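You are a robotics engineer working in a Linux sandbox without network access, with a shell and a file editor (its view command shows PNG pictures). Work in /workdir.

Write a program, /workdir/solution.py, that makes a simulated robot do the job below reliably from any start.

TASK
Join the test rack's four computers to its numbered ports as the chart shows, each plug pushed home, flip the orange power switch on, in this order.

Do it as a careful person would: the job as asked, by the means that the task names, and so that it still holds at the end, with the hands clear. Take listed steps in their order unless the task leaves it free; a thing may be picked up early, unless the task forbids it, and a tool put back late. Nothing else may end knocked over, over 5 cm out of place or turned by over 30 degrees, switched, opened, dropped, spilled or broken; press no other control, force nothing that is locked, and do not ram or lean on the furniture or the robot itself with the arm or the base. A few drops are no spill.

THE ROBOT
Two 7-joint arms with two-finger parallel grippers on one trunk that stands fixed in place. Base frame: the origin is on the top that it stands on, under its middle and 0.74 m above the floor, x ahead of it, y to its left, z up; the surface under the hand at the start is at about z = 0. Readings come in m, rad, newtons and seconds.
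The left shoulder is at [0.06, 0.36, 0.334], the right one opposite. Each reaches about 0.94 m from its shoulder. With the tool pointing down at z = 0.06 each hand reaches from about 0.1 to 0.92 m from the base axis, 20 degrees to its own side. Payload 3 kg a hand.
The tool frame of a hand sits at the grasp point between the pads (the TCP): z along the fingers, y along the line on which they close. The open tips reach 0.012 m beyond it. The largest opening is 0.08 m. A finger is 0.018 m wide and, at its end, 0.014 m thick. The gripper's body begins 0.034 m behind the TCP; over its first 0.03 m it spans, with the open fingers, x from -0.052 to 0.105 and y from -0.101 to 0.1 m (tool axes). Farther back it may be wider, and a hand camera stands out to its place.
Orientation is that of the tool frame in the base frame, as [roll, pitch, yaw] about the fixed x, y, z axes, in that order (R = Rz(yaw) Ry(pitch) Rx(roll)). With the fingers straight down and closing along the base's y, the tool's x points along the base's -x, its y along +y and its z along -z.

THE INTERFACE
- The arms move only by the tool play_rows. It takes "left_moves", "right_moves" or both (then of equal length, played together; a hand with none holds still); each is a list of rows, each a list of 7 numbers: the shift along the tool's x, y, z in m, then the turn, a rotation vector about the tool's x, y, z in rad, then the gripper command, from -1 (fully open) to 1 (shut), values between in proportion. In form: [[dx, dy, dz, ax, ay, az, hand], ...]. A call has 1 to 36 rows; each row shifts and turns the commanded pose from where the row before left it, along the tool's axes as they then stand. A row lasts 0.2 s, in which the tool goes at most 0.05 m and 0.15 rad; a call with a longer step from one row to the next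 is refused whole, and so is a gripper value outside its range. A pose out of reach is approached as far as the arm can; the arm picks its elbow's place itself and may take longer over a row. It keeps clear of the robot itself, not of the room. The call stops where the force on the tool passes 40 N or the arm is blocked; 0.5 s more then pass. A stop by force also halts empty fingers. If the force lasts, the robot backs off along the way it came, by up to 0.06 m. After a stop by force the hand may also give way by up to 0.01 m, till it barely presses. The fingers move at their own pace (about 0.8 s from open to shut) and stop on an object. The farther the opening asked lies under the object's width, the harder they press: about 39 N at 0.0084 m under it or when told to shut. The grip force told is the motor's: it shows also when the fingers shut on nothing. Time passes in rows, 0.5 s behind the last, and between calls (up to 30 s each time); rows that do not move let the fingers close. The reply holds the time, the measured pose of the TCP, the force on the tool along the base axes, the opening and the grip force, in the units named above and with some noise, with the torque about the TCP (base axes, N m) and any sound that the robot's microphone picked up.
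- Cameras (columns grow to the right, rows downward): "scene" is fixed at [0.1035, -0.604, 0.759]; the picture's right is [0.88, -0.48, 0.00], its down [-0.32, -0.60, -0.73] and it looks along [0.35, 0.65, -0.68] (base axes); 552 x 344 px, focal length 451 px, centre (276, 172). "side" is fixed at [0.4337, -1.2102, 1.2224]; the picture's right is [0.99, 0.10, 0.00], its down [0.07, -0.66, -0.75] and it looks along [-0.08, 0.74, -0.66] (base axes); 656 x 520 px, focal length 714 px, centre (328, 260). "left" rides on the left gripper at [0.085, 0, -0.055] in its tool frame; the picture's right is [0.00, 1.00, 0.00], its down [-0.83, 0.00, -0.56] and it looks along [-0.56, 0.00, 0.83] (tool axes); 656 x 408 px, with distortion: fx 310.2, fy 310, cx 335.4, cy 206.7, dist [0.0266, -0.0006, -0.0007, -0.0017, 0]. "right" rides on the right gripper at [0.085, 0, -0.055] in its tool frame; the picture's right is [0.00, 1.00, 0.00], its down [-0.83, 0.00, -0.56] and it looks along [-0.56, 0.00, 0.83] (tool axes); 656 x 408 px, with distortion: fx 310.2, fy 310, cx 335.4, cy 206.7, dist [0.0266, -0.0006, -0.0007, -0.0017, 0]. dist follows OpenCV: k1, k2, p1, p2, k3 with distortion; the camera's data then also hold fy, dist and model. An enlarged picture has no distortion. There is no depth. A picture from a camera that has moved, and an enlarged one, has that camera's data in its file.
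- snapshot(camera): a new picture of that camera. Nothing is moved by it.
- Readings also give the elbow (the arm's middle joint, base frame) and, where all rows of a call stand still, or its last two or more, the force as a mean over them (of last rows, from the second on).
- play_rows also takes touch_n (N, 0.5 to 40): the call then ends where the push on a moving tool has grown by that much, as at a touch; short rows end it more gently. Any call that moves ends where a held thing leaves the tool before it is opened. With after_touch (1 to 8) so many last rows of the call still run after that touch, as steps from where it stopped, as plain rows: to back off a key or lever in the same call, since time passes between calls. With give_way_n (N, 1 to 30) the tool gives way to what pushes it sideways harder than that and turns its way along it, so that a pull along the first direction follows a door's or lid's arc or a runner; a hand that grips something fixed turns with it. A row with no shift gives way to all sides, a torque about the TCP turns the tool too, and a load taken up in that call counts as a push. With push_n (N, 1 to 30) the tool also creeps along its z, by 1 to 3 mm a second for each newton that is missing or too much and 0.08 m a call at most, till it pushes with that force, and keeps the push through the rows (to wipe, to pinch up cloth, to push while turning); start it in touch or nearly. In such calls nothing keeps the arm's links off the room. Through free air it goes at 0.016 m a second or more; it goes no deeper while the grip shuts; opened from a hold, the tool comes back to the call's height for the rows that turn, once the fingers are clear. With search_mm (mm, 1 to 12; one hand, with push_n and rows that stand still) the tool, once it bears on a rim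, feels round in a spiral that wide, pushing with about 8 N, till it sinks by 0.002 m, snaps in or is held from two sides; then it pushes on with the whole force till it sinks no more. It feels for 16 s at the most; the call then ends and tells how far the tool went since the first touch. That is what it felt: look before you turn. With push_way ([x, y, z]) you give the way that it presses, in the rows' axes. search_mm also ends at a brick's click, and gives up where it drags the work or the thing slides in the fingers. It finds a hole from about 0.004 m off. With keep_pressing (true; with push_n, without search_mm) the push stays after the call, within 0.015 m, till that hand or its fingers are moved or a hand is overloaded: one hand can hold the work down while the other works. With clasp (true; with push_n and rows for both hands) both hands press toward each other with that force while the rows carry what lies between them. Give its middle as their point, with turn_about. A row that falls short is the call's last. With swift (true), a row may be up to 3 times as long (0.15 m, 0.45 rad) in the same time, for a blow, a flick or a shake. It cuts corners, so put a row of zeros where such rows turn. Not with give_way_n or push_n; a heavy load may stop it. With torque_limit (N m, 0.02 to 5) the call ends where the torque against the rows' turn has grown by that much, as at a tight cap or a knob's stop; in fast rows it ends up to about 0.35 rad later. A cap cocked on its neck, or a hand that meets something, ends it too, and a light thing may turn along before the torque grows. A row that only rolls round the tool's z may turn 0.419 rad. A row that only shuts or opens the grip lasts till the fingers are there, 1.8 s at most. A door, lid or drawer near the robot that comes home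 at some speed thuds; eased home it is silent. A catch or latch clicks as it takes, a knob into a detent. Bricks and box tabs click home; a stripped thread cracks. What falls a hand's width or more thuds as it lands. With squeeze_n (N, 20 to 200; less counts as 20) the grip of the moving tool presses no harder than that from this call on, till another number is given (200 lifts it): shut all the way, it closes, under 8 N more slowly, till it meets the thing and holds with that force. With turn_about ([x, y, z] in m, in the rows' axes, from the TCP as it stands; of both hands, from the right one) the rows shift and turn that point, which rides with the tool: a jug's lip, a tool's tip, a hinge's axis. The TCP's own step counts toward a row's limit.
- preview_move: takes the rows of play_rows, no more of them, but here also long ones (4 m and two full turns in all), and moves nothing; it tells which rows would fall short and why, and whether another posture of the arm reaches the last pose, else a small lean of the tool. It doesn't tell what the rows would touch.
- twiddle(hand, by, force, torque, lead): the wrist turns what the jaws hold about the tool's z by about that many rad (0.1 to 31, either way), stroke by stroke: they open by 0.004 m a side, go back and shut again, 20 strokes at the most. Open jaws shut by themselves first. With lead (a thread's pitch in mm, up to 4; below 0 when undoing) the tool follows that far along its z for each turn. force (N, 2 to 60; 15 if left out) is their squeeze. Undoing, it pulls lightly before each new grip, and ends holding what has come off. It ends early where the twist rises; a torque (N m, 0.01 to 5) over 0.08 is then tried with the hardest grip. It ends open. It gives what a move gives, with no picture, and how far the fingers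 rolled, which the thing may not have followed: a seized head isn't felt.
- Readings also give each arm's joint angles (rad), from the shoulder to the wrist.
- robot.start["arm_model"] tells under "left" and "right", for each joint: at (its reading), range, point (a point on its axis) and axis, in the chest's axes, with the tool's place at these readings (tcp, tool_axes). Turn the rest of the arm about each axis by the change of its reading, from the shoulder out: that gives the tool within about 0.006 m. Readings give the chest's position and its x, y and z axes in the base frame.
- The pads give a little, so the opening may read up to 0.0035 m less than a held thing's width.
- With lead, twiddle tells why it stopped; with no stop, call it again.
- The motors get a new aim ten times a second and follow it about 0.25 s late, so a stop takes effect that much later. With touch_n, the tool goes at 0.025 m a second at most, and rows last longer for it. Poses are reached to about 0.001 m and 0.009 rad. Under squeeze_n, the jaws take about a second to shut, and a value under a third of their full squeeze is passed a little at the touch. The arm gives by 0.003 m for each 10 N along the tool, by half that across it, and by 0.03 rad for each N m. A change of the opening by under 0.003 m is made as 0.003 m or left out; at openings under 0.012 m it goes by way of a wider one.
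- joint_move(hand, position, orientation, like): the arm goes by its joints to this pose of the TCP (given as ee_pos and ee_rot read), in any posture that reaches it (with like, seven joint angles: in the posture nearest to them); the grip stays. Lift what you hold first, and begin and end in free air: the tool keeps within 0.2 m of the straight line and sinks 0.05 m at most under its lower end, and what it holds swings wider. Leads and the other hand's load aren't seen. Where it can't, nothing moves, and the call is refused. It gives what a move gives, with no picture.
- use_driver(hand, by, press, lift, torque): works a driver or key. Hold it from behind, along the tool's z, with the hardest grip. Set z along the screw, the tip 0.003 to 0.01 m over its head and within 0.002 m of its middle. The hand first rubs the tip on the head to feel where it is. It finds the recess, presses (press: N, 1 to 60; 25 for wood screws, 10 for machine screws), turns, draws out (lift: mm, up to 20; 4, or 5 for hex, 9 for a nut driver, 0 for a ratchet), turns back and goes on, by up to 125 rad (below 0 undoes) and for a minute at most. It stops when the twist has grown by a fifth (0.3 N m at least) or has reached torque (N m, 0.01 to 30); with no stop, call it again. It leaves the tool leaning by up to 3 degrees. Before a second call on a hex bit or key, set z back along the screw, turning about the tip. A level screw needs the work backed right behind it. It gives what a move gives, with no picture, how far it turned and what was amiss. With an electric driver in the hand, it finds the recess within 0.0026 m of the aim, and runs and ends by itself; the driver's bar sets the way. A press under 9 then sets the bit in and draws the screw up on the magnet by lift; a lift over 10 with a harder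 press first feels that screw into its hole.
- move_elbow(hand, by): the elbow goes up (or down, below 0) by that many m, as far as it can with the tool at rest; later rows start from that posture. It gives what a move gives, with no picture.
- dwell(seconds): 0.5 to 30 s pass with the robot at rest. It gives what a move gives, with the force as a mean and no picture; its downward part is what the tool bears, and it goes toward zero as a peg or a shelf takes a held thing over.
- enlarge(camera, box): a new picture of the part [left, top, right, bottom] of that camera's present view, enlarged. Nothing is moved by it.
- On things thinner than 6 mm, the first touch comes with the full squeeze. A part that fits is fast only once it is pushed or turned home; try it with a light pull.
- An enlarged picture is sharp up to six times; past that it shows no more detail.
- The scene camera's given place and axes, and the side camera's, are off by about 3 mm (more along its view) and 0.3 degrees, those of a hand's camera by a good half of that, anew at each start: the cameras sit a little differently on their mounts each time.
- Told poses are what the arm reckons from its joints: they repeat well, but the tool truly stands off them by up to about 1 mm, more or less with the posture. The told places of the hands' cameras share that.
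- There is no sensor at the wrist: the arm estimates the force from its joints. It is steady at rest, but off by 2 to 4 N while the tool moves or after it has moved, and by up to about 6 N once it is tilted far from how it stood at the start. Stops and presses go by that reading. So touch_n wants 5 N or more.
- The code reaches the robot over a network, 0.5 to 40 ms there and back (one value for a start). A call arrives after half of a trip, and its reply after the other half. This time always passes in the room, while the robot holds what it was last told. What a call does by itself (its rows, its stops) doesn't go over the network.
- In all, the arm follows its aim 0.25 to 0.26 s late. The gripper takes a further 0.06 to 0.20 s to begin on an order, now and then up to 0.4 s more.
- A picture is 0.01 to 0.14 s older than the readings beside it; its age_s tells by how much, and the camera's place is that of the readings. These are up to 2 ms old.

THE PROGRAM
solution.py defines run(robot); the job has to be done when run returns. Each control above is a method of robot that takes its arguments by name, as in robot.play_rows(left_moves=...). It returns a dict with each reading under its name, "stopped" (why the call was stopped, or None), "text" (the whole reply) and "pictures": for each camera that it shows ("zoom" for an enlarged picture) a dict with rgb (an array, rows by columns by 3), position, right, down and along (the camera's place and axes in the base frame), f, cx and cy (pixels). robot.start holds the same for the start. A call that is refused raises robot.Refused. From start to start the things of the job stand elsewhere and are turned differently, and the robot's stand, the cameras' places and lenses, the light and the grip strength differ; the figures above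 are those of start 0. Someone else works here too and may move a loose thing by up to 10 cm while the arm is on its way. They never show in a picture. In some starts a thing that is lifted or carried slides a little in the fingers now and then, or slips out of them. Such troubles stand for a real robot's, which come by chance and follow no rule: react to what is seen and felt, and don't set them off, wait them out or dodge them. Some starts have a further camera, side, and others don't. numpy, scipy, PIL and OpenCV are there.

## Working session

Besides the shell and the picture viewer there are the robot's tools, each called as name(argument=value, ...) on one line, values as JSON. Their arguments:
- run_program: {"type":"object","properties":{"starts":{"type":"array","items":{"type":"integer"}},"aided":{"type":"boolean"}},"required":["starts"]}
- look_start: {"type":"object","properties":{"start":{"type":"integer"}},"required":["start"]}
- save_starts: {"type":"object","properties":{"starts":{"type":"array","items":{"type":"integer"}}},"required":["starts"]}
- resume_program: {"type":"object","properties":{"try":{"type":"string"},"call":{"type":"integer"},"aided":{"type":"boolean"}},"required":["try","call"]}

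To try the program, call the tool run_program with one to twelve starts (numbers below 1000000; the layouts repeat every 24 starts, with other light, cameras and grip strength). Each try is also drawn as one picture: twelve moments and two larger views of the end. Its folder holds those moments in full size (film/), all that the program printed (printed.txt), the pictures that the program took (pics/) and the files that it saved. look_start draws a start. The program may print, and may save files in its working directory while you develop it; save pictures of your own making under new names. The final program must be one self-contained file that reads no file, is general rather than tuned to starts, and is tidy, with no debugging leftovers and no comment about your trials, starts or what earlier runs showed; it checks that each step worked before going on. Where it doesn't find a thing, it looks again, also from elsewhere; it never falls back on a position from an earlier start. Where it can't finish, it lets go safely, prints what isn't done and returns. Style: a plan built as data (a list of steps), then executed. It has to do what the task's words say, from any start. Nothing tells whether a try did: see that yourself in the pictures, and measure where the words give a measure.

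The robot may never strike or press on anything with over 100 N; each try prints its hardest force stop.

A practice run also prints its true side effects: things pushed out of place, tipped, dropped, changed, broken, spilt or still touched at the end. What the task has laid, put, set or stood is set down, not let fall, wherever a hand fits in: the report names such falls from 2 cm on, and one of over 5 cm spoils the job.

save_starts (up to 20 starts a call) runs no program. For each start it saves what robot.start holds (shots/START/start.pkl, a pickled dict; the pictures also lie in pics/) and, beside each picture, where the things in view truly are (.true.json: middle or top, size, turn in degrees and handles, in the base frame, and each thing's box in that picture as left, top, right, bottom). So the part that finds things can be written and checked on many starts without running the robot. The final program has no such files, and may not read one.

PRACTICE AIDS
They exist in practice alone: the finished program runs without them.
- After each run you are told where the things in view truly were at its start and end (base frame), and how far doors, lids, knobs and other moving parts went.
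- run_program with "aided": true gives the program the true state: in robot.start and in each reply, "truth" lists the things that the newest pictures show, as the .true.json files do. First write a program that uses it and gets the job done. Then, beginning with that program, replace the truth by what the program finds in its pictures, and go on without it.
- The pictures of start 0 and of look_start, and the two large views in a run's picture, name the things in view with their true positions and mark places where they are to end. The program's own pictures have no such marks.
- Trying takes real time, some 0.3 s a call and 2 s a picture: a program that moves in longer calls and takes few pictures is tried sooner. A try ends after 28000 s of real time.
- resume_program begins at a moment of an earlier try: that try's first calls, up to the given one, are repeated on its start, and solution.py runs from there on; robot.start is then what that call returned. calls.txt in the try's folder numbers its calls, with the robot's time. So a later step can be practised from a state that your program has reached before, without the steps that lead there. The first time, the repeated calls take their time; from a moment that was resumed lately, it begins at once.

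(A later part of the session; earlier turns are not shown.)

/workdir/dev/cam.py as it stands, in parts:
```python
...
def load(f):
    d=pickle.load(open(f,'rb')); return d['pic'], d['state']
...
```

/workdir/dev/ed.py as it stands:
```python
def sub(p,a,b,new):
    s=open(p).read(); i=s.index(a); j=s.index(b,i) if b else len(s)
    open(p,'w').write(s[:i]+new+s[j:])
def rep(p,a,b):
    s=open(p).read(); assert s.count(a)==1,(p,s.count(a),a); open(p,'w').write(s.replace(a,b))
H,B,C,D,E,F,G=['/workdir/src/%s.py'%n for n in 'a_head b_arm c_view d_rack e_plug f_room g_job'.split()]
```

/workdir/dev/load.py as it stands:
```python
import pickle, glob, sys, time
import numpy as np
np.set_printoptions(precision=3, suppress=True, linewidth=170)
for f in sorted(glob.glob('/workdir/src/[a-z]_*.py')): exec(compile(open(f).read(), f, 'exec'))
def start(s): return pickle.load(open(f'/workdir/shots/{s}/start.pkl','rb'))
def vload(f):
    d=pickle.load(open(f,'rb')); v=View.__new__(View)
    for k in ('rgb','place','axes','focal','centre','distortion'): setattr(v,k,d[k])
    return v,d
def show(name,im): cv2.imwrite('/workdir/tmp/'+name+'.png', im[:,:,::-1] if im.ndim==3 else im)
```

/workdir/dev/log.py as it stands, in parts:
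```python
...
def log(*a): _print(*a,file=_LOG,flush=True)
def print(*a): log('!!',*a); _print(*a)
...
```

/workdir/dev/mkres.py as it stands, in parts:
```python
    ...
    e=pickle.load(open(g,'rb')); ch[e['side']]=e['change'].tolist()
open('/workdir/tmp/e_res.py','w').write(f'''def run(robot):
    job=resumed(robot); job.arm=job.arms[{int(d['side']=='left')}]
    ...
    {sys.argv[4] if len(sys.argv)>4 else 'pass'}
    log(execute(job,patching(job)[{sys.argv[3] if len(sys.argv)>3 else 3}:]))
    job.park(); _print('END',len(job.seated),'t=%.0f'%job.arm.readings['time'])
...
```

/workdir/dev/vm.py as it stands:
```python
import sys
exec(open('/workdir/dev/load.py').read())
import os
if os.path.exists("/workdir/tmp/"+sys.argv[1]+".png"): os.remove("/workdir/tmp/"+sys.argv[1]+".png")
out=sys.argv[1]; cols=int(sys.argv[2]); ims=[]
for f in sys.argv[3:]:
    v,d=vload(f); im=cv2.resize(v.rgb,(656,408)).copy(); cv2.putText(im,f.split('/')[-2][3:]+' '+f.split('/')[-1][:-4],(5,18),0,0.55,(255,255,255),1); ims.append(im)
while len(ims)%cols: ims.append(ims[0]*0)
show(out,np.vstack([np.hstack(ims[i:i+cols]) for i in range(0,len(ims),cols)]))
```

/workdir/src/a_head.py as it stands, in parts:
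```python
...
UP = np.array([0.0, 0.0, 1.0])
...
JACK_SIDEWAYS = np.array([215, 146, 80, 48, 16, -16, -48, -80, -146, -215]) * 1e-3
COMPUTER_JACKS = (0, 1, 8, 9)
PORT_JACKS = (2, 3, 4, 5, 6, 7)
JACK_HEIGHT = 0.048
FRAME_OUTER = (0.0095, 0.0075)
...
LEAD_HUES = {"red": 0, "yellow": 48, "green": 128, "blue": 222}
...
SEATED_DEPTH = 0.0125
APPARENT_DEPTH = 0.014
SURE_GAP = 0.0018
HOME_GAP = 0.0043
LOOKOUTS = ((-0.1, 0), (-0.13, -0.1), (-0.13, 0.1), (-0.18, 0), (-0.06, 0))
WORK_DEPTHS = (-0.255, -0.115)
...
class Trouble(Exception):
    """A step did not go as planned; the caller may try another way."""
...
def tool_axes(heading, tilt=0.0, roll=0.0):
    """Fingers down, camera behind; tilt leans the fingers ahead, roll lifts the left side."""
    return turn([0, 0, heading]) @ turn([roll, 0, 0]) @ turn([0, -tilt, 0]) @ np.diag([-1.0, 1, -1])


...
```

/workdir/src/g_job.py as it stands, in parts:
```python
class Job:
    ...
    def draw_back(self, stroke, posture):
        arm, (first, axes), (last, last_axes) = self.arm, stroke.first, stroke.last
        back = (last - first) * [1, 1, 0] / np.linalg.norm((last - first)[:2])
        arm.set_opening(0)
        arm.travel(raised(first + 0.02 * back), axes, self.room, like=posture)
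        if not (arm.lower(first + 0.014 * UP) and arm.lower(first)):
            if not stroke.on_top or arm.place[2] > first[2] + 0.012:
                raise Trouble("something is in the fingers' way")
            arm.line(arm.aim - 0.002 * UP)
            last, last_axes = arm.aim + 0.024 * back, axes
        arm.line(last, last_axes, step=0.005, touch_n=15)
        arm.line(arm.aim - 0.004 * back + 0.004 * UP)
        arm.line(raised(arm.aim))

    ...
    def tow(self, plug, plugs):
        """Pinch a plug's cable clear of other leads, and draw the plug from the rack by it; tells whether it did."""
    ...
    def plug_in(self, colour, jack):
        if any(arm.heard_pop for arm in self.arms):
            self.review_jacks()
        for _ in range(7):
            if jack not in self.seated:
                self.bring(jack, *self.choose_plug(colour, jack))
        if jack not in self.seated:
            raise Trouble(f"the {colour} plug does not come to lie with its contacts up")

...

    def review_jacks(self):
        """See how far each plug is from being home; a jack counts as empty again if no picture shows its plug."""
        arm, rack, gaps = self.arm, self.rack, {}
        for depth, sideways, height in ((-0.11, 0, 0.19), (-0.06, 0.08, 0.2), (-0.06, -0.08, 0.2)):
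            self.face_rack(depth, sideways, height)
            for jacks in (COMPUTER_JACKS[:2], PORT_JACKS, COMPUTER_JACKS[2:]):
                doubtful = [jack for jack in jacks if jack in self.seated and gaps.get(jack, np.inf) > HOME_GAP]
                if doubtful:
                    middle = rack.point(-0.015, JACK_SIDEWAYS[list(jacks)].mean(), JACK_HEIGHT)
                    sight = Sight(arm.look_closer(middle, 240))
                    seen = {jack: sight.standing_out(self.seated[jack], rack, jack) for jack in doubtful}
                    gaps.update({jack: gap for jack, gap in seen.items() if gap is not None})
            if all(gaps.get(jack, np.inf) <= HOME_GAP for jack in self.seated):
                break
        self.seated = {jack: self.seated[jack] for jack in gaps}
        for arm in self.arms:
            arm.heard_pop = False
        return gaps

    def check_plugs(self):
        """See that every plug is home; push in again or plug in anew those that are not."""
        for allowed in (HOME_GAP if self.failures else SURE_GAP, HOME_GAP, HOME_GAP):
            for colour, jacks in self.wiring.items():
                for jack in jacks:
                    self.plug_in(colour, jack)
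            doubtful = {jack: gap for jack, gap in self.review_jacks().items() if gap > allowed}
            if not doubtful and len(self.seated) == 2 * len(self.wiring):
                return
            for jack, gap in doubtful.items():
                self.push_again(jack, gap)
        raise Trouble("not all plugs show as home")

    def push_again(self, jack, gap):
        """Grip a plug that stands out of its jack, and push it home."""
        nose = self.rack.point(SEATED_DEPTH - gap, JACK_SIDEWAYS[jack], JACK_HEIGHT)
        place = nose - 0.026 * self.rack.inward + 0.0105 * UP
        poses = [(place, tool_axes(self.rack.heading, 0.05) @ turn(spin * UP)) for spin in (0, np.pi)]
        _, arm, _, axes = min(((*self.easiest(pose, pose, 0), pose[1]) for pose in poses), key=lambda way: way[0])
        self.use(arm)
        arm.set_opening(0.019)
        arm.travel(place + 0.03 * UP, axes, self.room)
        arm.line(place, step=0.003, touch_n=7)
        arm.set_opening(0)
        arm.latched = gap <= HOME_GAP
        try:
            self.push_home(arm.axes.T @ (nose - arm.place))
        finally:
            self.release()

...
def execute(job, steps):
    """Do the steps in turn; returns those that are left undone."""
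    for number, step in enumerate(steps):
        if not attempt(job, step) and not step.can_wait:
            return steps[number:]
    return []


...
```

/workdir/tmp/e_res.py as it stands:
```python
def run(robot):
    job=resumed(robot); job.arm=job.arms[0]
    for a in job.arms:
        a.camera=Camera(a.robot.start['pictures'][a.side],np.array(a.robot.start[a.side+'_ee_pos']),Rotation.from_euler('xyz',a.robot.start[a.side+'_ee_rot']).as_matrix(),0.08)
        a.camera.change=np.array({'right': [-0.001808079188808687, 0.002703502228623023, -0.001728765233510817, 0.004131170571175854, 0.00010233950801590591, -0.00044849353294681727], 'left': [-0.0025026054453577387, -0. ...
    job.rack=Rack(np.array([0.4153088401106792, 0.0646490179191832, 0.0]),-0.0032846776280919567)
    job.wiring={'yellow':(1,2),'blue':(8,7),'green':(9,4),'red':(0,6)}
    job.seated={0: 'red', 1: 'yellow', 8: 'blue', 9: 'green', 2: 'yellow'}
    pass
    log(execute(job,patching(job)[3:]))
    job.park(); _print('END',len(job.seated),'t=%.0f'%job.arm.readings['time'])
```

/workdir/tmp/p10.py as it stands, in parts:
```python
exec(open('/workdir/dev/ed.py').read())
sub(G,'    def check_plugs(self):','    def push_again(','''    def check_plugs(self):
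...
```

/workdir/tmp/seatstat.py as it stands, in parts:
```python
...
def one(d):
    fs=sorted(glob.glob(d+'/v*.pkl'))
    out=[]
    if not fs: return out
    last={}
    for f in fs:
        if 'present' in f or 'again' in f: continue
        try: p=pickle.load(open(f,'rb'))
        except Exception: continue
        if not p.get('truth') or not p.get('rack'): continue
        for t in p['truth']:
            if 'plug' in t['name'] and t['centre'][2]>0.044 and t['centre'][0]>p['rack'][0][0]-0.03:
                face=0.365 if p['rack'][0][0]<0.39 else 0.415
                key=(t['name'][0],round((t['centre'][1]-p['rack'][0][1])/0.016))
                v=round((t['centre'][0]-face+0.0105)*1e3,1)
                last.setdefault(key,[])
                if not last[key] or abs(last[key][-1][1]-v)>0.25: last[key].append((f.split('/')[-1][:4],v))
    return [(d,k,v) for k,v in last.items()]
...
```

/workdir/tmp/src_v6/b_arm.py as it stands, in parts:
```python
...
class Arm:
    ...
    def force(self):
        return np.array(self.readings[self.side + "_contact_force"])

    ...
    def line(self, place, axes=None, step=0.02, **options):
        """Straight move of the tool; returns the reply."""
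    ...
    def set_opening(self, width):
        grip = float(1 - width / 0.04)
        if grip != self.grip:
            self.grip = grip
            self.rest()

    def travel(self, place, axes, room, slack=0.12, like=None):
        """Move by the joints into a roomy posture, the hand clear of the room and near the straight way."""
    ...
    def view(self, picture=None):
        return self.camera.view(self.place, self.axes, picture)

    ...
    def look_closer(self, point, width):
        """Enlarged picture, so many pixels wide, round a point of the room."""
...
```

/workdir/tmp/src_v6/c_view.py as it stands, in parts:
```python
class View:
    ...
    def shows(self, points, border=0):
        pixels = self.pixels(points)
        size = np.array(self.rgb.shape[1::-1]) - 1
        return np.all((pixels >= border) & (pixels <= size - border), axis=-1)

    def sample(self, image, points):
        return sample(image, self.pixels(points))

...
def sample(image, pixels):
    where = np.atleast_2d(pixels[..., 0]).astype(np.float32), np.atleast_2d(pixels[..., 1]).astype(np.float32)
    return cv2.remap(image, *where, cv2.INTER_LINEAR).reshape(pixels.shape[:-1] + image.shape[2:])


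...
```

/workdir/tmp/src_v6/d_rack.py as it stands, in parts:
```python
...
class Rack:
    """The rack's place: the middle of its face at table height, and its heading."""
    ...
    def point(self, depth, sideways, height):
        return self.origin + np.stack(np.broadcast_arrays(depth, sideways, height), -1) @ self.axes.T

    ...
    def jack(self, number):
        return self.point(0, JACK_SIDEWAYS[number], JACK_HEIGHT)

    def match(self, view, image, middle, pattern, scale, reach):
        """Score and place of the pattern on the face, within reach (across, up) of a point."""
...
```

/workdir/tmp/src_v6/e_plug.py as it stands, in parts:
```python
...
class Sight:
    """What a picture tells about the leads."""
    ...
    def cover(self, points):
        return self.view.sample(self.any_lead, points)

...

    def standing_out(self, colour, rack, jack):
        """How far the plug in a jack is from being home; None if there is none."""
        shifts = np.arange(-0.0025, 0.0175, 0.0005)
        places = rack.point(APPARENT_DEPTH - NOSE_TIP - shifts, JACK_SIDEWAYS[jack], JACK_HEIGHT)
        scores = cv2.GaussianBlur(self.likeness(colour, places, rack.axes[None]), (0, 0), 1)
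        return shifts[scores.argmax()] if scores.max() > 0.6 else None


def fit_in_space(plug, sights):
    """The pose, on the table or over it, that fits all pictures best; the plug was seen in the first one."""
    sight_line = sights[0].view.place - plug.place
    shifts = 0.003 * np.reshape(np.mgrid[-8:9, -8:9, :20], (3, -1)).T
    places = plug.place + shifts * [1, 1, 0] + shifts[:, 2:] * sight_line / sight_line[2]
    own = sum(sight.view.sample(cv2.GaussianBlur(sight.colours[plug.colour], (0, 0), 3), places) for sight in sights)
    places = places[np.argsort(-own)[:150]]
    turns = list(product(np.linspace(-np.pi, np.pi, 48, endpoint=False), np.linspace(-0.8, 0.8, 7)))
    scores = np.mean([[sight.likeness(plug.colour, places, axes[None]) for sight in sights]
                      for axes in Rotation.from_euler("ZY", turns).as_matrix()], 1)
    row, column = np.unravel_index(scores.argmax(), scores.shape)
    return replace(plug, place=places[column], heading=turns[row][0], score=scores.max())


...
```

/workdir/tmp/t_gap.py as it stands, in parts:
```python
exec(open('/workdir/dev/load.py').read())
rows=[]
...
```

```bash
cd /workdir && cat > tmp/ins.py <<'EOF'
import sys,re
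s=open('/workdir/tmp/e_res.py').read()
i=s.index('    log(execute(')
open('/workdir/tmp/e_res2.py','w').write(s[:i]+open(sys.argv[1]).read())
EOF
cat > tmp/body1.py <<'EOF'
    arm,rack=job.arm,job.rack
    def tops():
        for depth in (0.0,0.03):
            for jacks in (COMPUTER_JACKS[:2], PORT_JACKS, COMPUTER_JACKS[2:]):
                side=JACK_SIDEWAYS[list(jacks)].mean()
                arm.travel(rack.point(depth,side,0.17),tool_axes(rack.heading,-0.1),job.room)
                arm.set_opening(0.08)
                arm.look_closer(rack.point(-0.015,side,JACK_HEIGHT),330)
    tops()
    job.push_again(8,0.003)
    tops()
EOF
python dev/mkres.py 050_start220 v113 && python tmp/ins.py tmp/body1.py && python dev/mkexp.py tmp/e_res2.py 220
```

```text
(no output)
```

resume_program(try="050_start220", call=694, aided=true)

```text
start 220: the program ran to its end; ended at 1128 s after 39 calls; force stops 2, the hardest at 48 N; side effects: none; picture: runs/052_start220/film.png
truly, at the start (base frame, m): red patch lead middle [0.283, 0.244, 0.003]; red plug middle [0.217, 0.134, 0.006], turned 159.0 degrees; red plug middle [0.258, 0.118, 0.006], turned 159.0 degrees; yellow patch lead middle [0.371, 0.264, 0.003]; yellow plug middle [0.335, 0.141, 0.006], turned 174.0 degrees; yellow plug middle [0.379, 0.136, 0.006], turned 174.0 degrees; green patch lead middle [0.352, -0.208, 0.008]; green plug middle [0.34, -0.097, 0.006], turned -5.0 degrees; green plug middle [0.384, -0.101, 0.006], turned -5.0 degrees; blue patch lead middle [0.301, -0.118, 0.003]; blue plug middle [0.287, 0.009, 0.006], turned -3.0 degrees; blue plug middle [0.331, 0.007, 0.006], turned -3.0 degrees; orange power switch middle [0.436, -0.021, 0.089], slid to 0.0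 (shut 0.0, open 0.016); patch chart middle [0.616, 0.089, 0.187], turned -89.0 degrees; air station hood middle [0.325, -0.32, 0.032], turned -90.0 degrees
truly, at the end (base frame, m): red patch lead middle [0.308, 0.12, 0.036]; red plug middle [0.404, 0.017, 0.048], turned -90.0 degrees; red plug middle [0.404, 0.281, 0.048], turned -90.0 degrees; yellow patch lead middle [0.281, 0.174, 0.024]; yellow plug middle [0.405, 0.145, 0.048], turned -90.0 degrees; yellow plug middle [0.404, 0.211, 0.048], turned -90.0 degrees; green patch lead middle [0.301, -0.041, 0.019]; green plug middle [0.404, 0.08, 0.048], turned -88.0 degrees; green plug middle [0.404, -0.151, 0.048], turned -91.0 degrees; blue patch lead middle [0.303, 0.001, 0.03]; blue plug middle [0.405, -0.015, 0.048], turned -90.0 degrees; blue plug middle [0.405, -0.081, 0.048], turned -90.0 degrees; orange power switch middle [0.436, -0.021, 0.089], slid to 0.0 (shut 0.0, open 0.016); patch chart middle [0.616, 0.089, 0.187], turned -89.0 degrees; air station hood middle [0.325, -0.32, 0.032], turned -90.0 degrees; air station base middle [0.325, -0.32, 0.024], turned -90.0 degrees
truly, parts that move: orange power switch slides from 0 (shut) to 16 (open) mm: 0 at the start, 0 to 0 on the way, 0 at the end
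```

```bash
cd /workdir && cut -c1-230 runs/052_start220/log.txt | grep -v PIC; python dev/vm.py m 3 runs/052_start220/v00[0-5]* runs/052_start220/v009* runs/052_start220/v01[01]*
```

```text
  1072 r dwell 305.0 64.5 190.0 F -1 0 -1 w79.9  
  1075 r joint 414.5 245.5 169.8 F 0 1 -1 w79.9 [0.9, 0.7, 0.1, 1.5, -0.0, 1.0, 1.0] 
  1076 r play_ 414.9 245.2 170.0 F -0 1 -1 w79.9  
  1078 r joint 414.6 63.9 170.1 F 2 2 1 w79.9 [0.6, 0.3, 0.3, 2.2, 0.0, 0.8, 0.9] 
  1080 r joint 414.8 -115.8 169.6 F 1 2 1 w79.9 [1.6, -0.1, -1.0, 2.6, 0.0, 0.7, 0.6] 
  1083 r joint 445.0 245.7 169.7 F 0 2 -0 w79.9 [1.2, 0.8, -0.3, 1.4, 0.3, 1.1, 0.8] 
  1085 r joint 445.4 64.4 170.5 F -0 2 0 w79.9 [0.6, 0.3, 0.2, 2.1, 0.0, 0.8, 0.8] 
  1087 r joint 445.4 -116.2 170.1 F -0 1 0 w79.9 [-0.4, 0.1, 0.9, 2.5, 0.0, 0.7, 0.5] 
> push_again 8 0.0030
  1089 r play_ 445.5 -116.1 170.0 F 0 1 0 w19.0  
  1090 r joint 422.4 -99.0 158.9 F 0 3 0 w19.0 [-0.3, 0.0, 0.9, 2.6, -0.0, 0.6, 0.6] 
  1091 r joint 410.5 -90.4 153.7 F -1 2 0 w19.0 [-0.3, 0.0, 0.9, 2.6, -0.0, 0.5, 0.7] 
  1093 r joint 404.6 -85.9 148.1 F 0 3 1 w19.0 [0.1, 0.0, 0.6, 2.6, -0.1, 0.5, 0.7] 
  1094 r joint 398.5 -81.3 88.4 F 2 0 -1 w19.0 [0.4, 0.2, 0.3, 2.6, -0.3, 0.3, 0.9] 
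  1097 r play_ 398.9 -81.6 58.9 F 2 2 1 w19.0  
  1098 r play_ 398.8 -81.5 58.9 F 1 3 1 w13.3  
  1109 r play_ 402.6 -81.4 59.8 F -1 2 2 w13.3  STOP stopped in row 3 (right hand): it sank and bears again, or is held from two sides; the commanded pose is now t the right tool went since the first touch: [0.0038, -0.0001, 0.001
  1110 r play_ 402.7 -81.4 59.8 F 1 1 1 w18.4  
  1111 r play_ 403.0 -81.6 81.8 F 2 2 0 w18.4  
  1112 r play_ 378.1 -81.4 86.5 F 2 1 1 w18.4  
  1113 r joint 396.6 82.1 157.9 F 2 -0 2 w18.4 [0.6, 0.3, 0.3, 2.2, -0.1, 0.7, 0.9] 
  1115 r joint 414.3 245.7 169.7 F 1 2 2 w18.4 [0.9, 0.7, 0.2, 1.5, -0.0, 1.0, 1.0] 
  1117 r play_ 415.2 245.4 169.6 F 1 1 1 w79.6  
  1119 r joint 415.6 64.3 170.2 F 1 1 2 w79.6 [0.6, 0.3, 0.3, 2.2, 0.0, 0.8, 0.9] 
  1122 r joint 415.0 -115.4 169.6 F 1 1 -0 w79.6 [1.6, -0.0, -1.0, 2.6, 0.0, 0.7, 0.6] 
  1124 r joint 445.2 245.4 169.0 F 1 2 -0 w79.6 [1.2, 0.8, -0.3, 1.4, 0.3, 1.1, 0.8] 
  1126 r joint 445.3 64.6 170.3 F 1 0 1 w79.6 [0.6, 0.3, 0.2, 2.1, -0.0, 0.8, 0.8] 
  1128 r joint 445.1 -115.8 170.4 F 1 2 -0 w79.6 [-0.3, 0.1, 0.9, 2.5, 0.0, 0.7, 0.5] 
```

View /workdir/tmp/m.png

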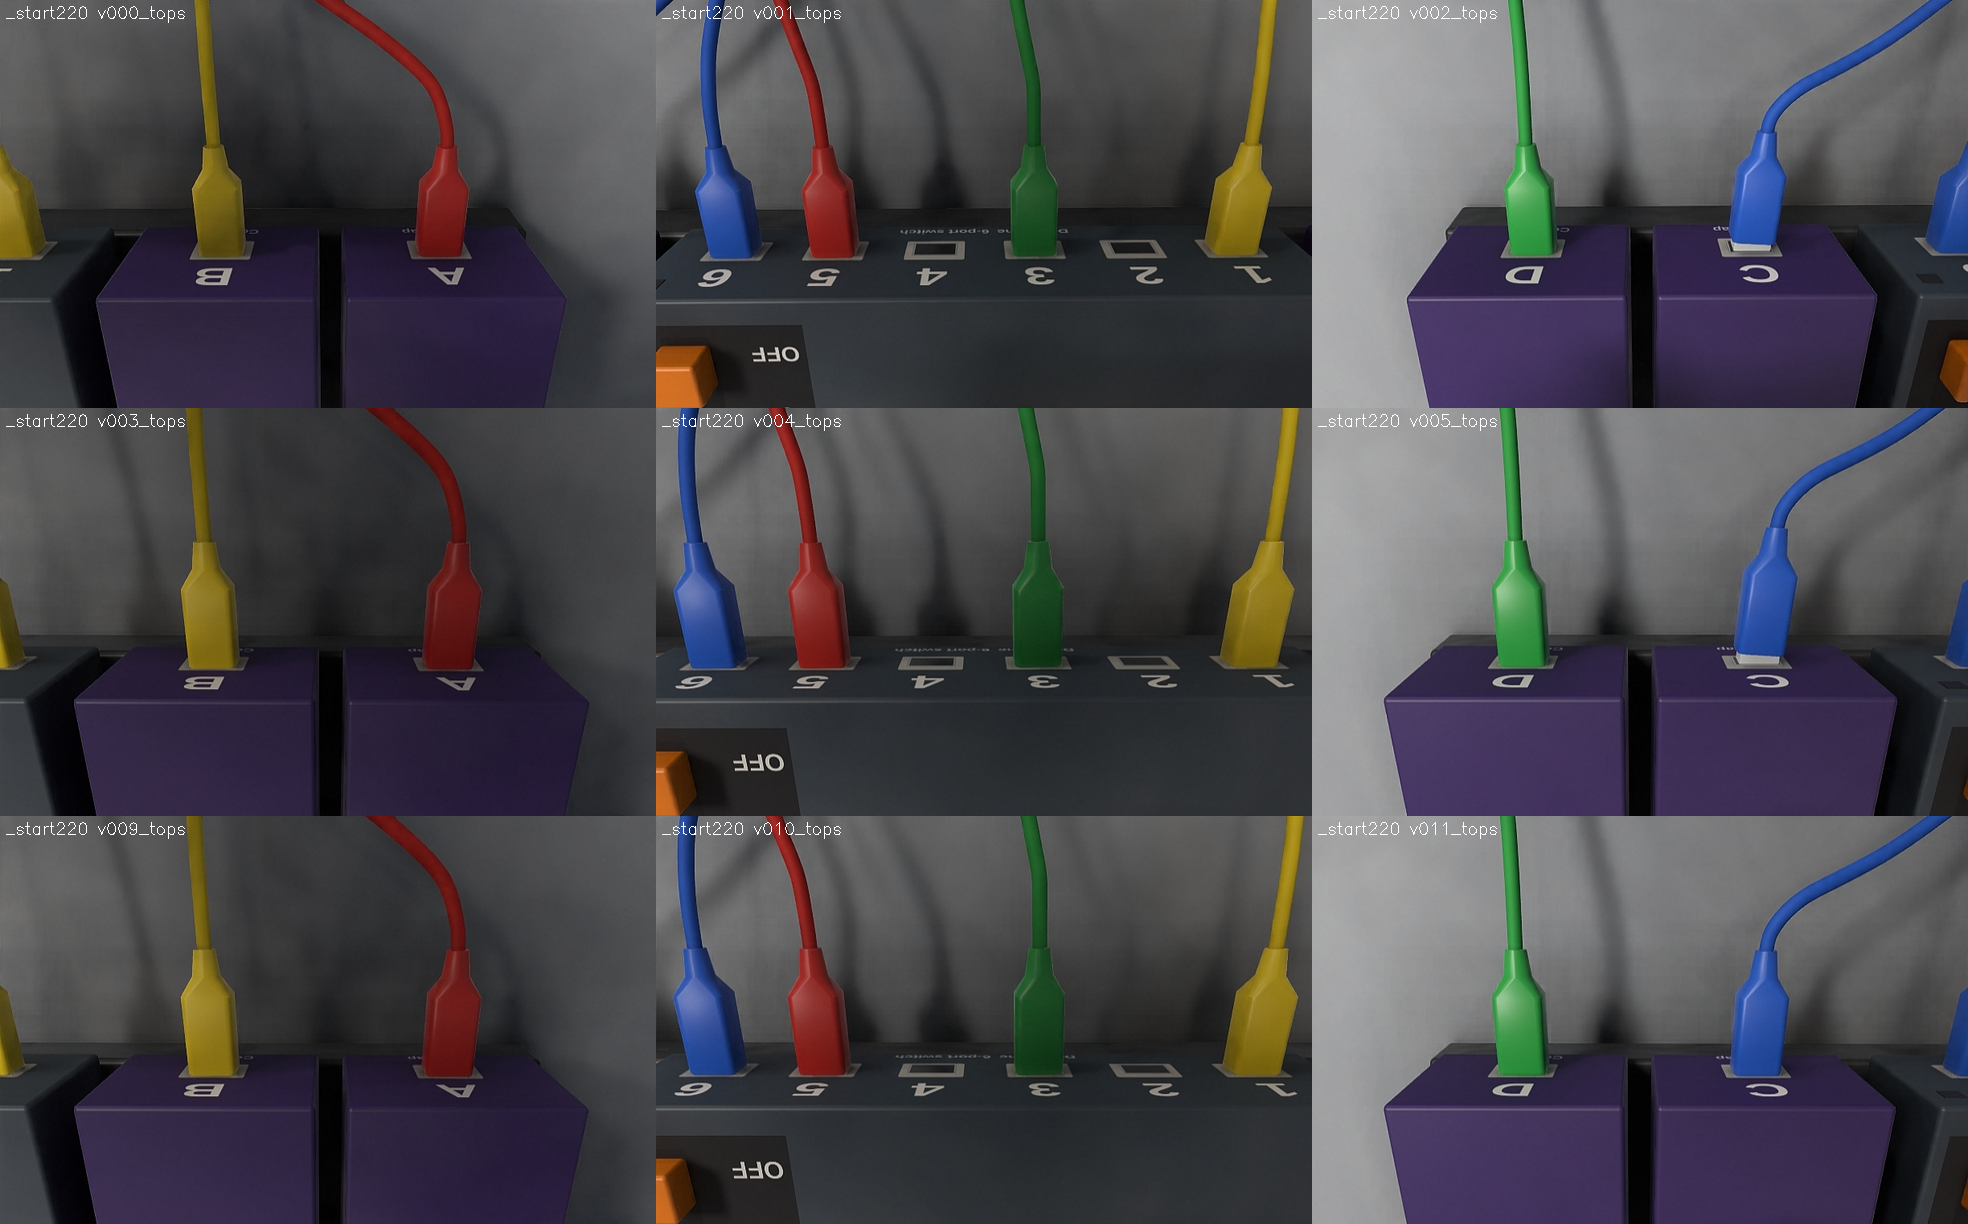

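```bash
cd /workdir && grep "since the first" runs/052_start220/log.txt | cut -c150-; cat > tmp/t_edge.py <<'EOF'
exec(open('/workdir/dev/load.py').read())
def edge(self,colour,rack,jack):
    depths=np.arange(-0.018,0.004,0.0001)
    top=rack.point(depths[:,None],JACK_SIDEWAYS[jack]+np.linspace(-0.003,0.003,7),JACK_HEIGHT+0.005)
    boot=self.view.sample(self.colours[colour],top).mean(1)
    return -depths[np.argmax(np.cumsum(boot-0.5))], boot
for f in sorted(glob.glob(sys.argv[1])):
    v,d=vload(f); rack=Rack(*d['rack']); s=Sight(v)
    print(f[-22:],[(j,round(edge(s,c,rack,j)[0]*1e3,1),s.standing_out(c,rack,j) is not None and round(s.standing_out(c,rack,j)*1e3,1)) for j,c in sorted(d['seated'].items()) if v.shows(rack.jack(j),40)])
EOF
python tmp/t_edge.py 'runs/052_start220/v*.pkl' | sed 's/np.float64//g'; python tmp/t_edge.py 'runs/050_start22[01]/v*review*.pkl' | sed 's/np.float64//g'
```

```text
 pose is now t the right tool went since the first touch: [0.0038, -0.0001, 0.001]
start220/v000_tops.pkl [(0, (-0.9), (-0.5)), (1, (-0.9), (0.5))]
start220/v001_tops.pkl [(2, (-0.8), (0.0)), (4, (-0.8), (-2.5)), (6, (-1.4), (-0.5)), (7, (-1.4), (-0.5))]
start220/v002_tops.pkl [(8, (3.6), (-2.5)), (9, (-0.1), (1.0))]
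start220/v003_tops.pkl [(0, (-0.8), (-0.5)), (1, (-0.8), (0.0))]
start220/v004_tops.pkl [(2, (-0.1), (0.5)), (4, (0.0), (-2.5)), (6, (-0.6), (0.0)), (7, (-0.6), (0.0))]
start220/v005_tops.pkl [(8, (3.5), (-2.5)), (9, (-0.1), (0.5))]
start220/v006_tops.pkl [(0, (-0.8), (-1.0)), (1, (-0.6), (0.5))]
start220/v007_tops.pkl [(2, (-0.5), (0.5)), (4, (-0.1), (0.5)), (6, (-0.4), (0.5)), (7, (-0.3), (0.5))]
start220/v008_tops.pkl [(8, (-0.3), (1.0)), (9, (-0.1), (1.0))]
start220/v009_tops.pkl [(0, (-0.4), (0.0)), (1, (-0.5), (0.5))]
start220/v010_tops.pkl [(2, (-0.4), (0.5)), (4, (-0.1), (0.5)), (6, (-0.4), (0.5)), (7, (-0.3), (0.5))]
start220/v011_tops.pkl [(8, (-0.4), (0.5)), (9, (-0.5), (0.0))]
/v058_review_jacks.pkl [(0, (-1.3), (1.0)), (1, (-1.5), (0.5))]
/v059_review_jacks.pkl [(2, (-1.5), (0.5)), (4, (-1.0), (0.0)), (7, (18.0), False)]
/v060_review_jacks.pkl [(8, (1.3), (0.0)), (9, (-0.9), (1.0))]
/v061_review_jacks.pkl [(4, (-1.5), (-0.5)), (7, (18.0), False)]
/v062_review_jacks.pkl [(2, (-2.0), (-2.0)), (4, (-1.7), (-0.5))]
/v076_review_jacks.pkl [(0, (5.3), (-2.5)), (1, (-1.2), (1.0)), (2, (-1.2), (0.5))]
/v077_review_jacks.pkl [(2, (-1.1), (0.5)), (4, (-0.5), (0.0)), (6, (18.0), False)]
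/v078_review_jacks.pkl [(8, (2.8), (1.5)), (9, (-0.4), (1.5))]
/v079_review_jacks.pkl [(4, (-1.0), (0.0)), (6, (18.0), False)]
/v080_review_jacks.pkl [(2, (-1.4), (-2.5)), (4, (-0.8), (0.0)), (6, (18.0), False)]
/v102_review_jacks.pkl [(0, (18.0), False), (1, (-1.5), (0.5)), (2, (-1.5), (0.5))]
/v103_review_jacks.pkl [(2, (-1.5), (0.0)), (4, (-0.8), (-0.5)), (6, (-1.4), (0.0)), (7, (-0.9), (1.0))]
/v104_review_jacks.pkl [(8, (3.4), (-2.5)), (9, (-0.8), (1.5))]
/v105_review_jacks.pkl [(0, (18.0), False), (1, (-1.7), (-0.5))]
/v106_review_jacks.pkl [(1, (-1.6), False), (2, (-1.4), (0.0)), (4, (-0.9), (-0.5))]
/v111_review_jacks.pkl [(0, (-2.0), (0.0)), (1, (-2.0), (0.0))]
/v112_review_jacks.pkl [(2, (-2.0), (0.0)), (4, (-1.2), (-2.5)), (6, (-1.9), (-0.5)), (7, (-1.6), (0.0))]
/v113_review_jacks.pkl [(8, (2.4), (2.0)), (9, (-1.6), (0.5))]
/v041_review_jacks.pkl [(0, (-1.5), (0.5)), (1, (-1.6), (0.5)), (2, (-1.6), (0.0))]
/v042_review_jacks.pkl [(2, (-1.7), (0.0)), (4, (-1.4), (0.0)), (6, (-1.5), (0.0)), (7, (-1.2), (0.5))]
/v043_review_jacks.pkl [(8, (-1.1), (0.5)), (9, (-1.0), (1.0))]
```

```bash
cd /workdir && cat > tmp/strokeF.py <<'EOF'
import glob,re,numpy as np
rows=[]
for d in sorted(glob.glob('runs/04[015]_*')+glob.glob('runs/050_*')):
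    L=open(d+'/log.txt').read().split('\n')
    for i,l in enumerate(L):
        if l.startswith('> draw_back'):
            j=i+1; seq=[]
            while j<len(L) and L[j].startswith('  ') and 'PIC' not in L[j]:
                m=re.match(r'\s+\d+ [rl] (\w+) (\S+) (\S+) (\S+) F (\S+) (\S+) (\S+)',L[j])
                if m: seq.append((m[1],float(m[4]),np.array([float(m[k]) for k in (5,6,7)]),'TOUCH' in L[j]))
                j+=1
            low=[k for k,s in enumerate(seq) if s[0]=='play_' and s[1]<45]
            if len(low)>=3:
                k=low[-1]
                rows.append((np.hypot(*seq[k-1][2][:2]),np.hypot(*seq[k][2][:2]),d,'top1' in l,seq[k-1][3],seq[k-1][2],seq[k][2],seq[k+1][2] if k+1<len(seq) else None))
print(len(rows),np.percentile([r[0] for r in rows],[50,90,97]),np.percentile([r[1] for r in rows],[50,90,97]))
for r in sorted(rows,key=lambda r:-r[0])[:14]: print(*r[2:])
EOF
python tmp/strokeF.py
```

```text
198 [1.41421356 3.         4.13386378] [1.41421356 2.23606798 3.16227766]
runs/050_start220 False False [13.  6.  1.] [8. 4. 0.] [ 9.  4. -2.]
runs/041_start92 False False [6. 1. 6.] [ 1. -0. -0.] [ 1. -1. -0.]
runs/045_start134 True False [ 3. -4.  9.] [ 0. -1.  1.] [ 1. -2. -1.]
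runs/041_start89 False False [ 2. -4. -0.] [ 2. -2. -0.] [ 0. -3. -0.]
runs/045_start132 False False [4. 2. 0.] [-1.  0. -3.] [ 1. -0. -2.]
runs/041_start94 False False [ 3.  3. -0.] [1. 2. 1.] [ 1.  2. -1.]
runs/045_start131 True False [4. 1. 8.] [-1.  1.  1.] [0. 1. 2.]
runs/045_start132 False False [-1.  4.  4.] [ 1.  1. -0.] [ 0.  0. -1.]
runs/045_start132 True False [4. 1. 4.] [ 1.  0. -1.] [ 1.  0. -1.]
runs/040_start62 True False [ 0. -4.  6.] [-0. -2.  2.] [-0. -2.  1.]
runs/045_start131 False False [ 3. -2.  9.] [-2. -1.  0.] [ 2. -1. -2.]
runs/050_start227 False False [-2. -3.  0.] [ 1. -1.  0.] [-1. -1.  0.]
runs/040_start63 False False [ 3. -1. -1.] [ 1. -1. -2.] [ 2.  0. -2.]
runs/041_start80 False False [-1. -3. -1.] [-1. -2. -3.] [-2. -2. -2.]
```

```bash
cd /workdir && cat > tmp/p11.py <<'EOF'
exec(open('/workdir/dev/ed.py').read())
sub(E,'    def standing_out(','\n\ndef fit_in_space','''    def standing_out(self, colour, rack, jack):
        """How far the boot of the plug in a jack is from the rack's face, seen from above; None if there is none."""
        depths = np.arange(-0.02, 0.003, 0.0001)
        top = rack.point(depths[:, None], JACK_SIDEWAYS[jack] + np.linspace(-0.004, 0.004, 9), JACK_HEIGHT + 0.005)
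        length = 0.0001 * np.cumsum((self.view.sample(self.colours[colour], top) + self.cover(top)).mean(1) - 1)
        return -depths[length.argmax()] if length.max() > 0.009 else None
''')
sub(H,'APPARENT_DEPTH','LOOKOUTS','''SURE_GAP = 0.0006
HOME_GAP = 0.0018
LATCH_PLAY = 0.0045
''')
sub(G,'    def review_jacks(self):','    def push_again(','''    def review_jacks(self):
        """See how far each plug is from being home; a jack counts as empty again if no picture shows its plug."""
        arm, rack, gaps = self.arm, self.rack, {}
        for (depth, height), jacks in product(((0.02, 0.17), (-0.02, 0.2)), JACK_GROUPS):
            unseen = [jack for jack in jacks if jack in self.seated and jack not in gaps]
            if unseen:
                sideways = JACK_SIDEWAYS[list(jacks)].mean()
                arm.travel(rack.point(depth, sideways, height), tool_axes(rack.heading, -0.1), self.room)
                arm.set_opening(0.08)
                sight = Sight(arm.look_closer(rack.point(-0.015, sideways, JACK_HEIGHT), 330))
                seen = {jack: sight.standing_out(self.seated[jack], rack, jack) for jack in unseen}
                gaps.update({jack: gap for jack, gap in seen.items() if gap is not None})
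        self.seated = {jack: self.seated[jack] for jack in gaps}
        for arm in self.arms:
            arm.heard_pop = False
        return gaps

    def secure_plugs(self, allowed):
        """Push in again the plugs that stand out further than allowed; tells whether there were none."""
        doubtful = {jack: gap for jack, gap in self.review_jacks().items() if gap > allowed}
        for jack, gap in doubtful.items():
            self.push_again(jack, gap)
        return not doubtful

    def check_plugs(self):
        """See that every plug is home; push in again or plug in anew those that are not."""
        for allowed in (HOME_GAP if self.failures else SURE_GAP, HOME_GAP, HOME_GAP):
            for colour, jacks in self.wiring.items():
                for jack in jacks:
                    self.plug_in(colour, jack)
            if self.secure_plugs(allowed) and len(self.seated) == 2 * len(self.wiring):
                return
        raise Trouble("not all plugs show as home")

''')
rep(G,"arm.latched = gap <= HOME_GAP","arm.latched = gap < LATCH_PLAY")
rep(G,'''            self.review_jacks()
        for _ in range(7):''','''            self.secure_plugs(HOME_GAP)
        for _ in range(7):''')
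rep(G,"for jacks in (COMPUTER_JACKS[:2], PORT_JACKS, COMPUTER_JACKS[2:]):","for jacks in JACK_GROUPS:")
rep(H,"JACK_HEIGHT = ","JACK_GROUPS = (COMPUTER_JACKS[:2], PORT_JACKS, COMPUTER_JACKS[2:])\nJACK_HEIGHT = ")
rep(G,'''                continue
            way = way or''','''                continue
            if cramped and count < 3 and self.tow(plug, plugs):
                continue
            way = way or''')
rep(G,'''        arm.line(arm.aim - 0.004 * back + 0.004 * UP)
''','''        against_taut_lead = np.linalg.norm(arm.force[:2]) > 7
        if against_taut_lead:
            arm.line(first + 0.004 * UP, axes, step=0.005, touch_n=15)
        else:
            arm.line(arm.aim - 0.004 * back + 0.004 * UP)
''')
EOF
python tmp/p11.py && cat > tmp/t_edge.py <<'EOF'
exec(open('/workdir/dev/load.py').read())
for f in sorted(glob.glob(sys.argv[1])):
    v,d=vload(f); rack=Rack(*d['rack']); s=Sight(v)
    print(f[-22:],[(j,s.standing_out(c,rack,j) is not None and float(round(s.standing_out(c,rack,j)*1e3,1))) for j,c in sorted(d['seated'].items()) if v.shows(rack.jack(j),40)], [ (j,c) for j in (3,5) for c in LEAD_HUES if s.standing_out(c,rack,j) is not None])
EOF
python tmp/t_edge.py 'runs/052_start220/v*.pkl'; python tmp/t_edge.py 'runs/050_start220/v*review*.pkl'; python dev/mkres.py 050_start220 v055
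```

```text
start220/v000_tops.pkl [(0, -0.9), (1, -0.8)] []
start220/v001_tops.pkl [(2, -0.8), (4, -0.8), (6, -1.4), (7, -1.4)] []
start220/v002_tops.pkl [(8, 3.6), (9, -0.1)] []
start220/v003_tops.pkl [(0, -0.8), (1, -0.8)] []
start220/v004_tops.pkl [(2, -0.1), (4, 0.0), (6, -0.6), (7, -0.6)] []
start220/v005_tops.pkl [(8, 3.5), (9, -0.1)] []
start220/v006_tops.pkl [(0, -0.8), (1, -0.6)] []
start220/v007_tops.pkl [(2, -0.5), (4, -0.1), (6, -0.4), (7, -0.3)] []
start220/v008_tops.pkl [(8, -0.3), (9, -0.1)] []
start220/v009_tops.pkl [(0, -0.4), (1, -0.5)] []
start220/v010_tops.pkl [(2, -0.4), (4, -0.1), (6, -0.4), (7, -0.3)] []
start220/v011_tops.pkl [(8, -0.4), (9, -0.5)] []
/v058_review_jacks.pkl [(0, -1.2), (1, -1.5)] []
/v059_review_jacks.pkl [(2, -1.5), (4, -1.0), (7, False)] []
/v060_review_jacks.pkl [(8, 1.3), (9, -0.9)] []
/v061_review_jacks.pkl [(4, -1.5), (7, False)] []
/v062_review_jacks.pkl [(2, -2.0), (4, -1.7)] []
/v076_review_jacks.pkl [(0, 5.3), (1, -1.1), (2, -1.2)] []
/v077_review_jacks.pkl [(2, -1.1), (4, -0.5), (6, False)] []
/v078_review_jacks.pkl [(8, 2.7), (9, -0.4)] []
/v079_review_jacks.pkl [(4, -1.0), (6, False)] []
/v080_review_jacks.pkl [(2, -1.4), (4, -0.8), (6, False)] []
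/v102_review_jacks.pkl [(0, False), (1, -1.5), (2, -1.5)] []
/v103_review_jacks.pkl [(2, -1.5), (4, -0.8), (6, -1.4), (7, -0.8)] []
/v104_review_jacks.pkl [(8, 3.3), (9, -0.8)] []
/v105_review_jacks.pkl [(0, False), (1, -1.7)] []
/v106_review_jacks.pkl [(1, -1.6), (2, -1.4), (4, -0.9)] []
/v111_review_jacks.pkl [(0, -1.9), (1, -2.0)] []
/v112_review_jacks.pkl [(2, -2.0), (4, -1.2), (6, -1.9), (7, -1.6)] []
/v113_review_jacks.pkl [(8, 2.4), (9, -1.6)] []
```

resume_program(try="050_start220", call=377, aided=true)

```text
start 220: the program ran to its end; ended at 755 s after 97 calls; force stops 0; side effects: none; picture: runs/053_start220/film.png
truly, at the start (base frame, m): red patch lead middle [0.283, 0.244, 0.003]; red plug middle [0.217, 0.134, 0.006], turned 159.0 degrees; red plug middle [0.258, 0.118, 0.006], turned 159.0 degrees; yellow patch lead middle [0.371, 0.264, 0.003]; yellow plug middle [0.335, 0.141, 0.006], turned 174.0 degrees; yellow plug middle [0.379, 0.136, 0.006], turned 174.0 degrees; green patch lead middle [0.352, -0.208, 0.008]; green plug middle [0.34, -0.097, 0.006], turned -5.0 degrees; green plug middle [0.384, -0.101, 0.006], turned -5.0 degrees; blue patch lead middle [0.301, -0.118, 0.003]; blue plug middle [0.287, 0.009, 0.006], turned -3.0 degrees; blue plug middle [0.331, 0.007, 0.006], turned -3.0 degrees; orange power switch middle [0.436, -0.021, 0.089], slid to 0.0 (shut 0.0, open 0.016); patch chart middle [0.616, 0.089, 0.187], turned -89.0 degrees; air station hood middle [0.325, -0.32, 0.032], turned -90.0 degrees
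truly, at the end (base frame, m): red patch lead middle [0.298, 0.149, 0.031]; red plug middle [0.404, 0.017, 0.048], turned -90.0 degrees; red plug middle [0.405, 0.281, 0.048], turned -90.0 degrees; yellow patch lead middle [0.281, 0.181, 0.024]; yellow plug middle [0.405, 0.145, 0.048], turned -90.0 degrees; yellow plug middle [0.404, 0.211, 0.048], turned -90.0 degrees; green patch lead middle [0.299, -0.035, 0.027]; green plug middle [0.404, 0.081, 0.048], turned -90.0 degrees; green plug middle [0.404, -0.151, 0.048], turned -90.0 degrees; blue patch lead middle [0.282, -0.051, 0.022]; blue plug middle [0.404, -0.015, 0.048], turned -90.0 degrees; blue plug middle [0.404, -0.081, 0.048], turned -90.0 degrees; orange power switch middle [0.452, -0.021, 0.089], slid to 0.016 (shut 0.0, open 0.016)
truly, parts that move: orange power switch slides from 0 (shut) to 16 (open) mm: 0 at the start, 0 to 16 on the way, 16 at the end
END 8 t=755
```

```bash
cd /workdir && cut -c1-200 runs/053_start220/log.txt | head -75; grep "standing_out\|push_again" runs/053_start220/log.txt | paste -sd' '; python dev/vm.py m 3 runs/053_start220/v00[0-5]*
```

```text
  606 r dwell 377.4 -15.0 85.9 F -0 2 0 w18.4  
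> plug_in yellow 1
> plug_in blue 8
> plug_in green 9
> plug_in red 0
> plug_in yellow 2
> plug_in blue 7
> plug_in green 4
  608 r joint 315.3 64.3 270.3 F 2 1 0 w18.4 [0.2, 0.1, 0.7, 2.1, 0.3, 1.2, 0.8] 
  610 r play_ 315.4 64.5 270.2 F 1 1 0 w79.9  
  PIC v000_look_down b(404,-15,49|0,88) b(403,-81,48|0,91) g(404,-151,48|0,89) g(355,-95,6|-3,90) r(405,281,48|0,90) r(174,129,6|-97,90) y(405,145,48|0,90) y(404,211,48|0,89)
< loose_plugs [g(356,-93|2|0.68) r(174,129|-98|0.96)]
< next_move None
  613 r play_ 315.4 64.5 270.3 F 1 1 1 w24.8  
  615 r joint 284.7 -72.4 73.4 F -0 0 -0 w24.8 [0.7, 0.1, 0.2, 2.8, -0.3, 0.2, 1.8] 
  617 r play_ 285.2 -72.1 42.6 F 0 0 -0 w24.8  
  620 r play_ 285.8 -72.0 15.6 F 2 1 1 w24.5  TOUCH
  620 r play_ 285.2 -72.2 15.7 F -1 -2 4 w3.1  
  624 r play_ 218.0 -71.7 16.6 F 1 -0 1 w3.1  
  624 r play_ 218.1 -71.5 16.6 F 1 -0 1 w3.1  
  626 r play_ 218.1 -71.5 16.6 F 1 -0 1 w10.9  
  627 r play_ 217.9 -72.1 30.6 F 1 0 0 w10.9  
  628 r play_ 217.9 -72.2 30.6 F 1 0 0 w36.0  
< tow True
  629 r play_ 218.4 -72.1 73.1 F -0 1 -0 w36.0  
  632 r joint 315.0 64.8 269.8 F -1 2 2 w36.0 [0.3, 0.1, 0.6, 2.1, 0.3, 1.2, 0.8] 
  633 r play_ 315.1 64.8 269.8 F -1 2 2 w79.9  
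  PIC v001_look_down b(404,-15,48|0,89) b(403,-81,47|0,93) g(404,-151,48|0,89) g(299,-69,6|24,90) r(405,281,48|0,90) r(174,129,6|-97,90) y(405,145,48|0,90) y(404,211,48|0,89)
< loose_plugs [g(299,-69|24|0.91) r(174,130|-97|0.96)]
> take g(299,-69|24|0.91) right [. .] G(sk0.0 t0.05 r0.00 a0 o25)
  635 r play_ 315.1 64.8 269.8 F -0 2 2 w25.2  
  637 r joint 298.5 -69.4 74.0 F 1 2 0 w25.2 [1.1, 0.1, -0.2, 2.8, -0.0, 0.2, 0.5] 
  PIC v002_look_again b(404,-15,48|0,89) b(403,-81,47|0,93) g(404,-151,48|0,89) g(299,-69,6|24,90) r(405,281,48|0,90) r(174,129,6|-97,90) y(405,145,48|0,90) y(404,211,48|0,89)
  639 r play_ 299.8 -69.1 46.9 F 2 2 1 w25.2  
  641 r play_ 299.6 -68.8 17.3 F 3 1 -1 w25.2  
  642 r play_ 299.8 -68.9 17.7 F 2 1 -1 w13.3  
  644 r play_ 298.8 -69.1 74.9 F 1 1 0 w13.3  
  645 r joint 353.0 80.8 74.0 F 0 0 2 w13.3 [1.1, 0.4, -0.1, 2.3, -0.0, 0.4, 1.0] 
  646 r play_ 353.4 81.0 59.7 F 1 1 2 w13.3  
  647 r play_ 353.2 80.9 59.6 F 1 1 2 w13.3  
  PIC v003_present b(404,-15,48|0,89) b(403,-81,47|0,93) g(404,-151,48|0,90) g(359,81,48|0,90) r(405,281,48|0,90) r(174,129,6|-97,90) y(405,145,48|0,90) y(404,211,48|0,89)
< held_plug [[0.3581 0.0808 0.0486] rot[ 0.    -0.01   0.001]]
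> insert green 4 [0.3581 0.0808 0.0486] rot[ 0.    -0.01   0.001]
  648 r play_ 366.7 80.3 59.7 F 2 -0 0 w13.3  
  649 r play_ 382.2 80.8 58.7 F 1 -1 1 w13.3  
  650 r play_ 386.5 80.5 59.1 F 2 -1 1 w13.3  TOUCH
  654 r play_ 399.2 80.9 60.7 F 1 1 1 w13.3  STOP stopped in row 3 (right hand): it sank and bears again, or is held from two sides; the commanded pose is now t the right tool went since the first tou
  654 r play_ 399.2 81.0 60.6 F 3 1 0 w18.4  
  656 r play_ 398.9 81.4 82.8 F 1 2 1 w18.4  
  656 r play_ 374.6 81.1 88.0 F 1 2 -1 w18.4  
> plug_in red 6
  658 r joint 315.6 65.0 270.2 F 1 1 2 w18.4 [0.2, 0.1, 0.7, 2.1, 0.3, 1.2, 0.8] 
  660 r play_ 315.5 64.8 270.0 F 1 1 1 w79.9  
  PIC v004_look_down b(404,-15,48|0,89) b(403,-81,47|0,93) g(404,81,48|0,89) g(404,-151,48|0,90) r(405,281,48|0,90) r(174,129,6|-97,90) y(405,145,48|0,90) y(404,211,48|0,89)
< loose_plugs [r(175,129|-98|0.96)]
> take r(175,129|-98|0.96) right [. .] G(sk0.0 t0.05 r0.00 a-3 o25 REV)
  662 r play_ 315.5 64.8 270.0 F 1 1 1 w24.8  
  664 r joint 174.9 132.3 73.9 F 0 2 1 w24.8 [0.9, 0.4, 0.4, 2.3, -0.3, 0.5, 0.1] 
  PIC v005_look_again b(404,-15,48|0,89) b(403,-81,47|0,93) g(404,81,48|0,89) g(404,-151,48|0,90) r(405,281,48|0,90) r(174,129,6|-97,90) y(405,145,48|0,90) y(404,211,48|0,89)
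  666 r play_ 174.6 131.9 46.7 F 1 1 -1 w24.8  
  668 r play_ 174.4 132.1 17.2 F 1 1 0 w24.8  
  669 r play_ 174.4 132.1 17.2 F 1 1 1 w13.3  
  671 r play_ 174.4 131.9 74.9 F 0 1 0 w13.3  
  674 r joint 353.3 16.5 73.9 F 2 1 1 w13.3 [0.7, 0.3, 0.2, 2.5, -0.3, 0.3, -2.0] 
  675 r play_ 353.7 16.3 59.1 F 2 0 1 w13.3  
  676 r play_ 353.4 16.2 59.1 F 2 0 1 w13.3  
  PIC v006_present b(404,-15,48|0,89) b(403,-81,47|0,93) g(404,81,48|0,89) g(404,-151,48|0,90) r(405,281,48|0,90) r(356,16,48|0,90) y(405,145,48|0,90) y(404,211,48|0,90)
< held_plug [[0.3563 0.016  0.0485] rot[0.    0.    0.001]]
> insert red 6 [0.3563 0.016  0.0485] rot[0.    0.    0.001]
  677 r play_ 369.2 16.7 58.8 F 2 1 -1 w13.3  
  678 r play_ 384.3 16.3 58.9 F 2 2 1 w13.3  
  679 r play_ 391.8 17.4 59.0 F -3 1 5 w13.3  
  682 r play_ 402.1 17.3 59.9 F -1 2 0 w13.3  STOP stopped in row 3 (right hand): it sank and bears again, or is held from two sides; the commanded pose is now t the right tool went since the first to
  683 r play_ 402.2 17.3 59.9 F 1 2 0 w18.4  
  684 r play_ 402.4 16.8 82.2 F 1 0 -0 w18.4  
< standing_out -0.0007 < standing_out -0.0007 < standing_out -0.0003 < standing_out -0.0002 < standing_out -0.0005 < standing_out -0.0005 < standing_out 0.0019 < standing_out 0.0001 > push_again 8 0.0019 < standing_out -0.0005 < standing_out -0.0006 < standing_out -0.0007 < standing_out -0.0006 < standing_out -0.0008 < standing_out -0.0008 < standing_out 0.0001 < standing_out 0.0002
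```

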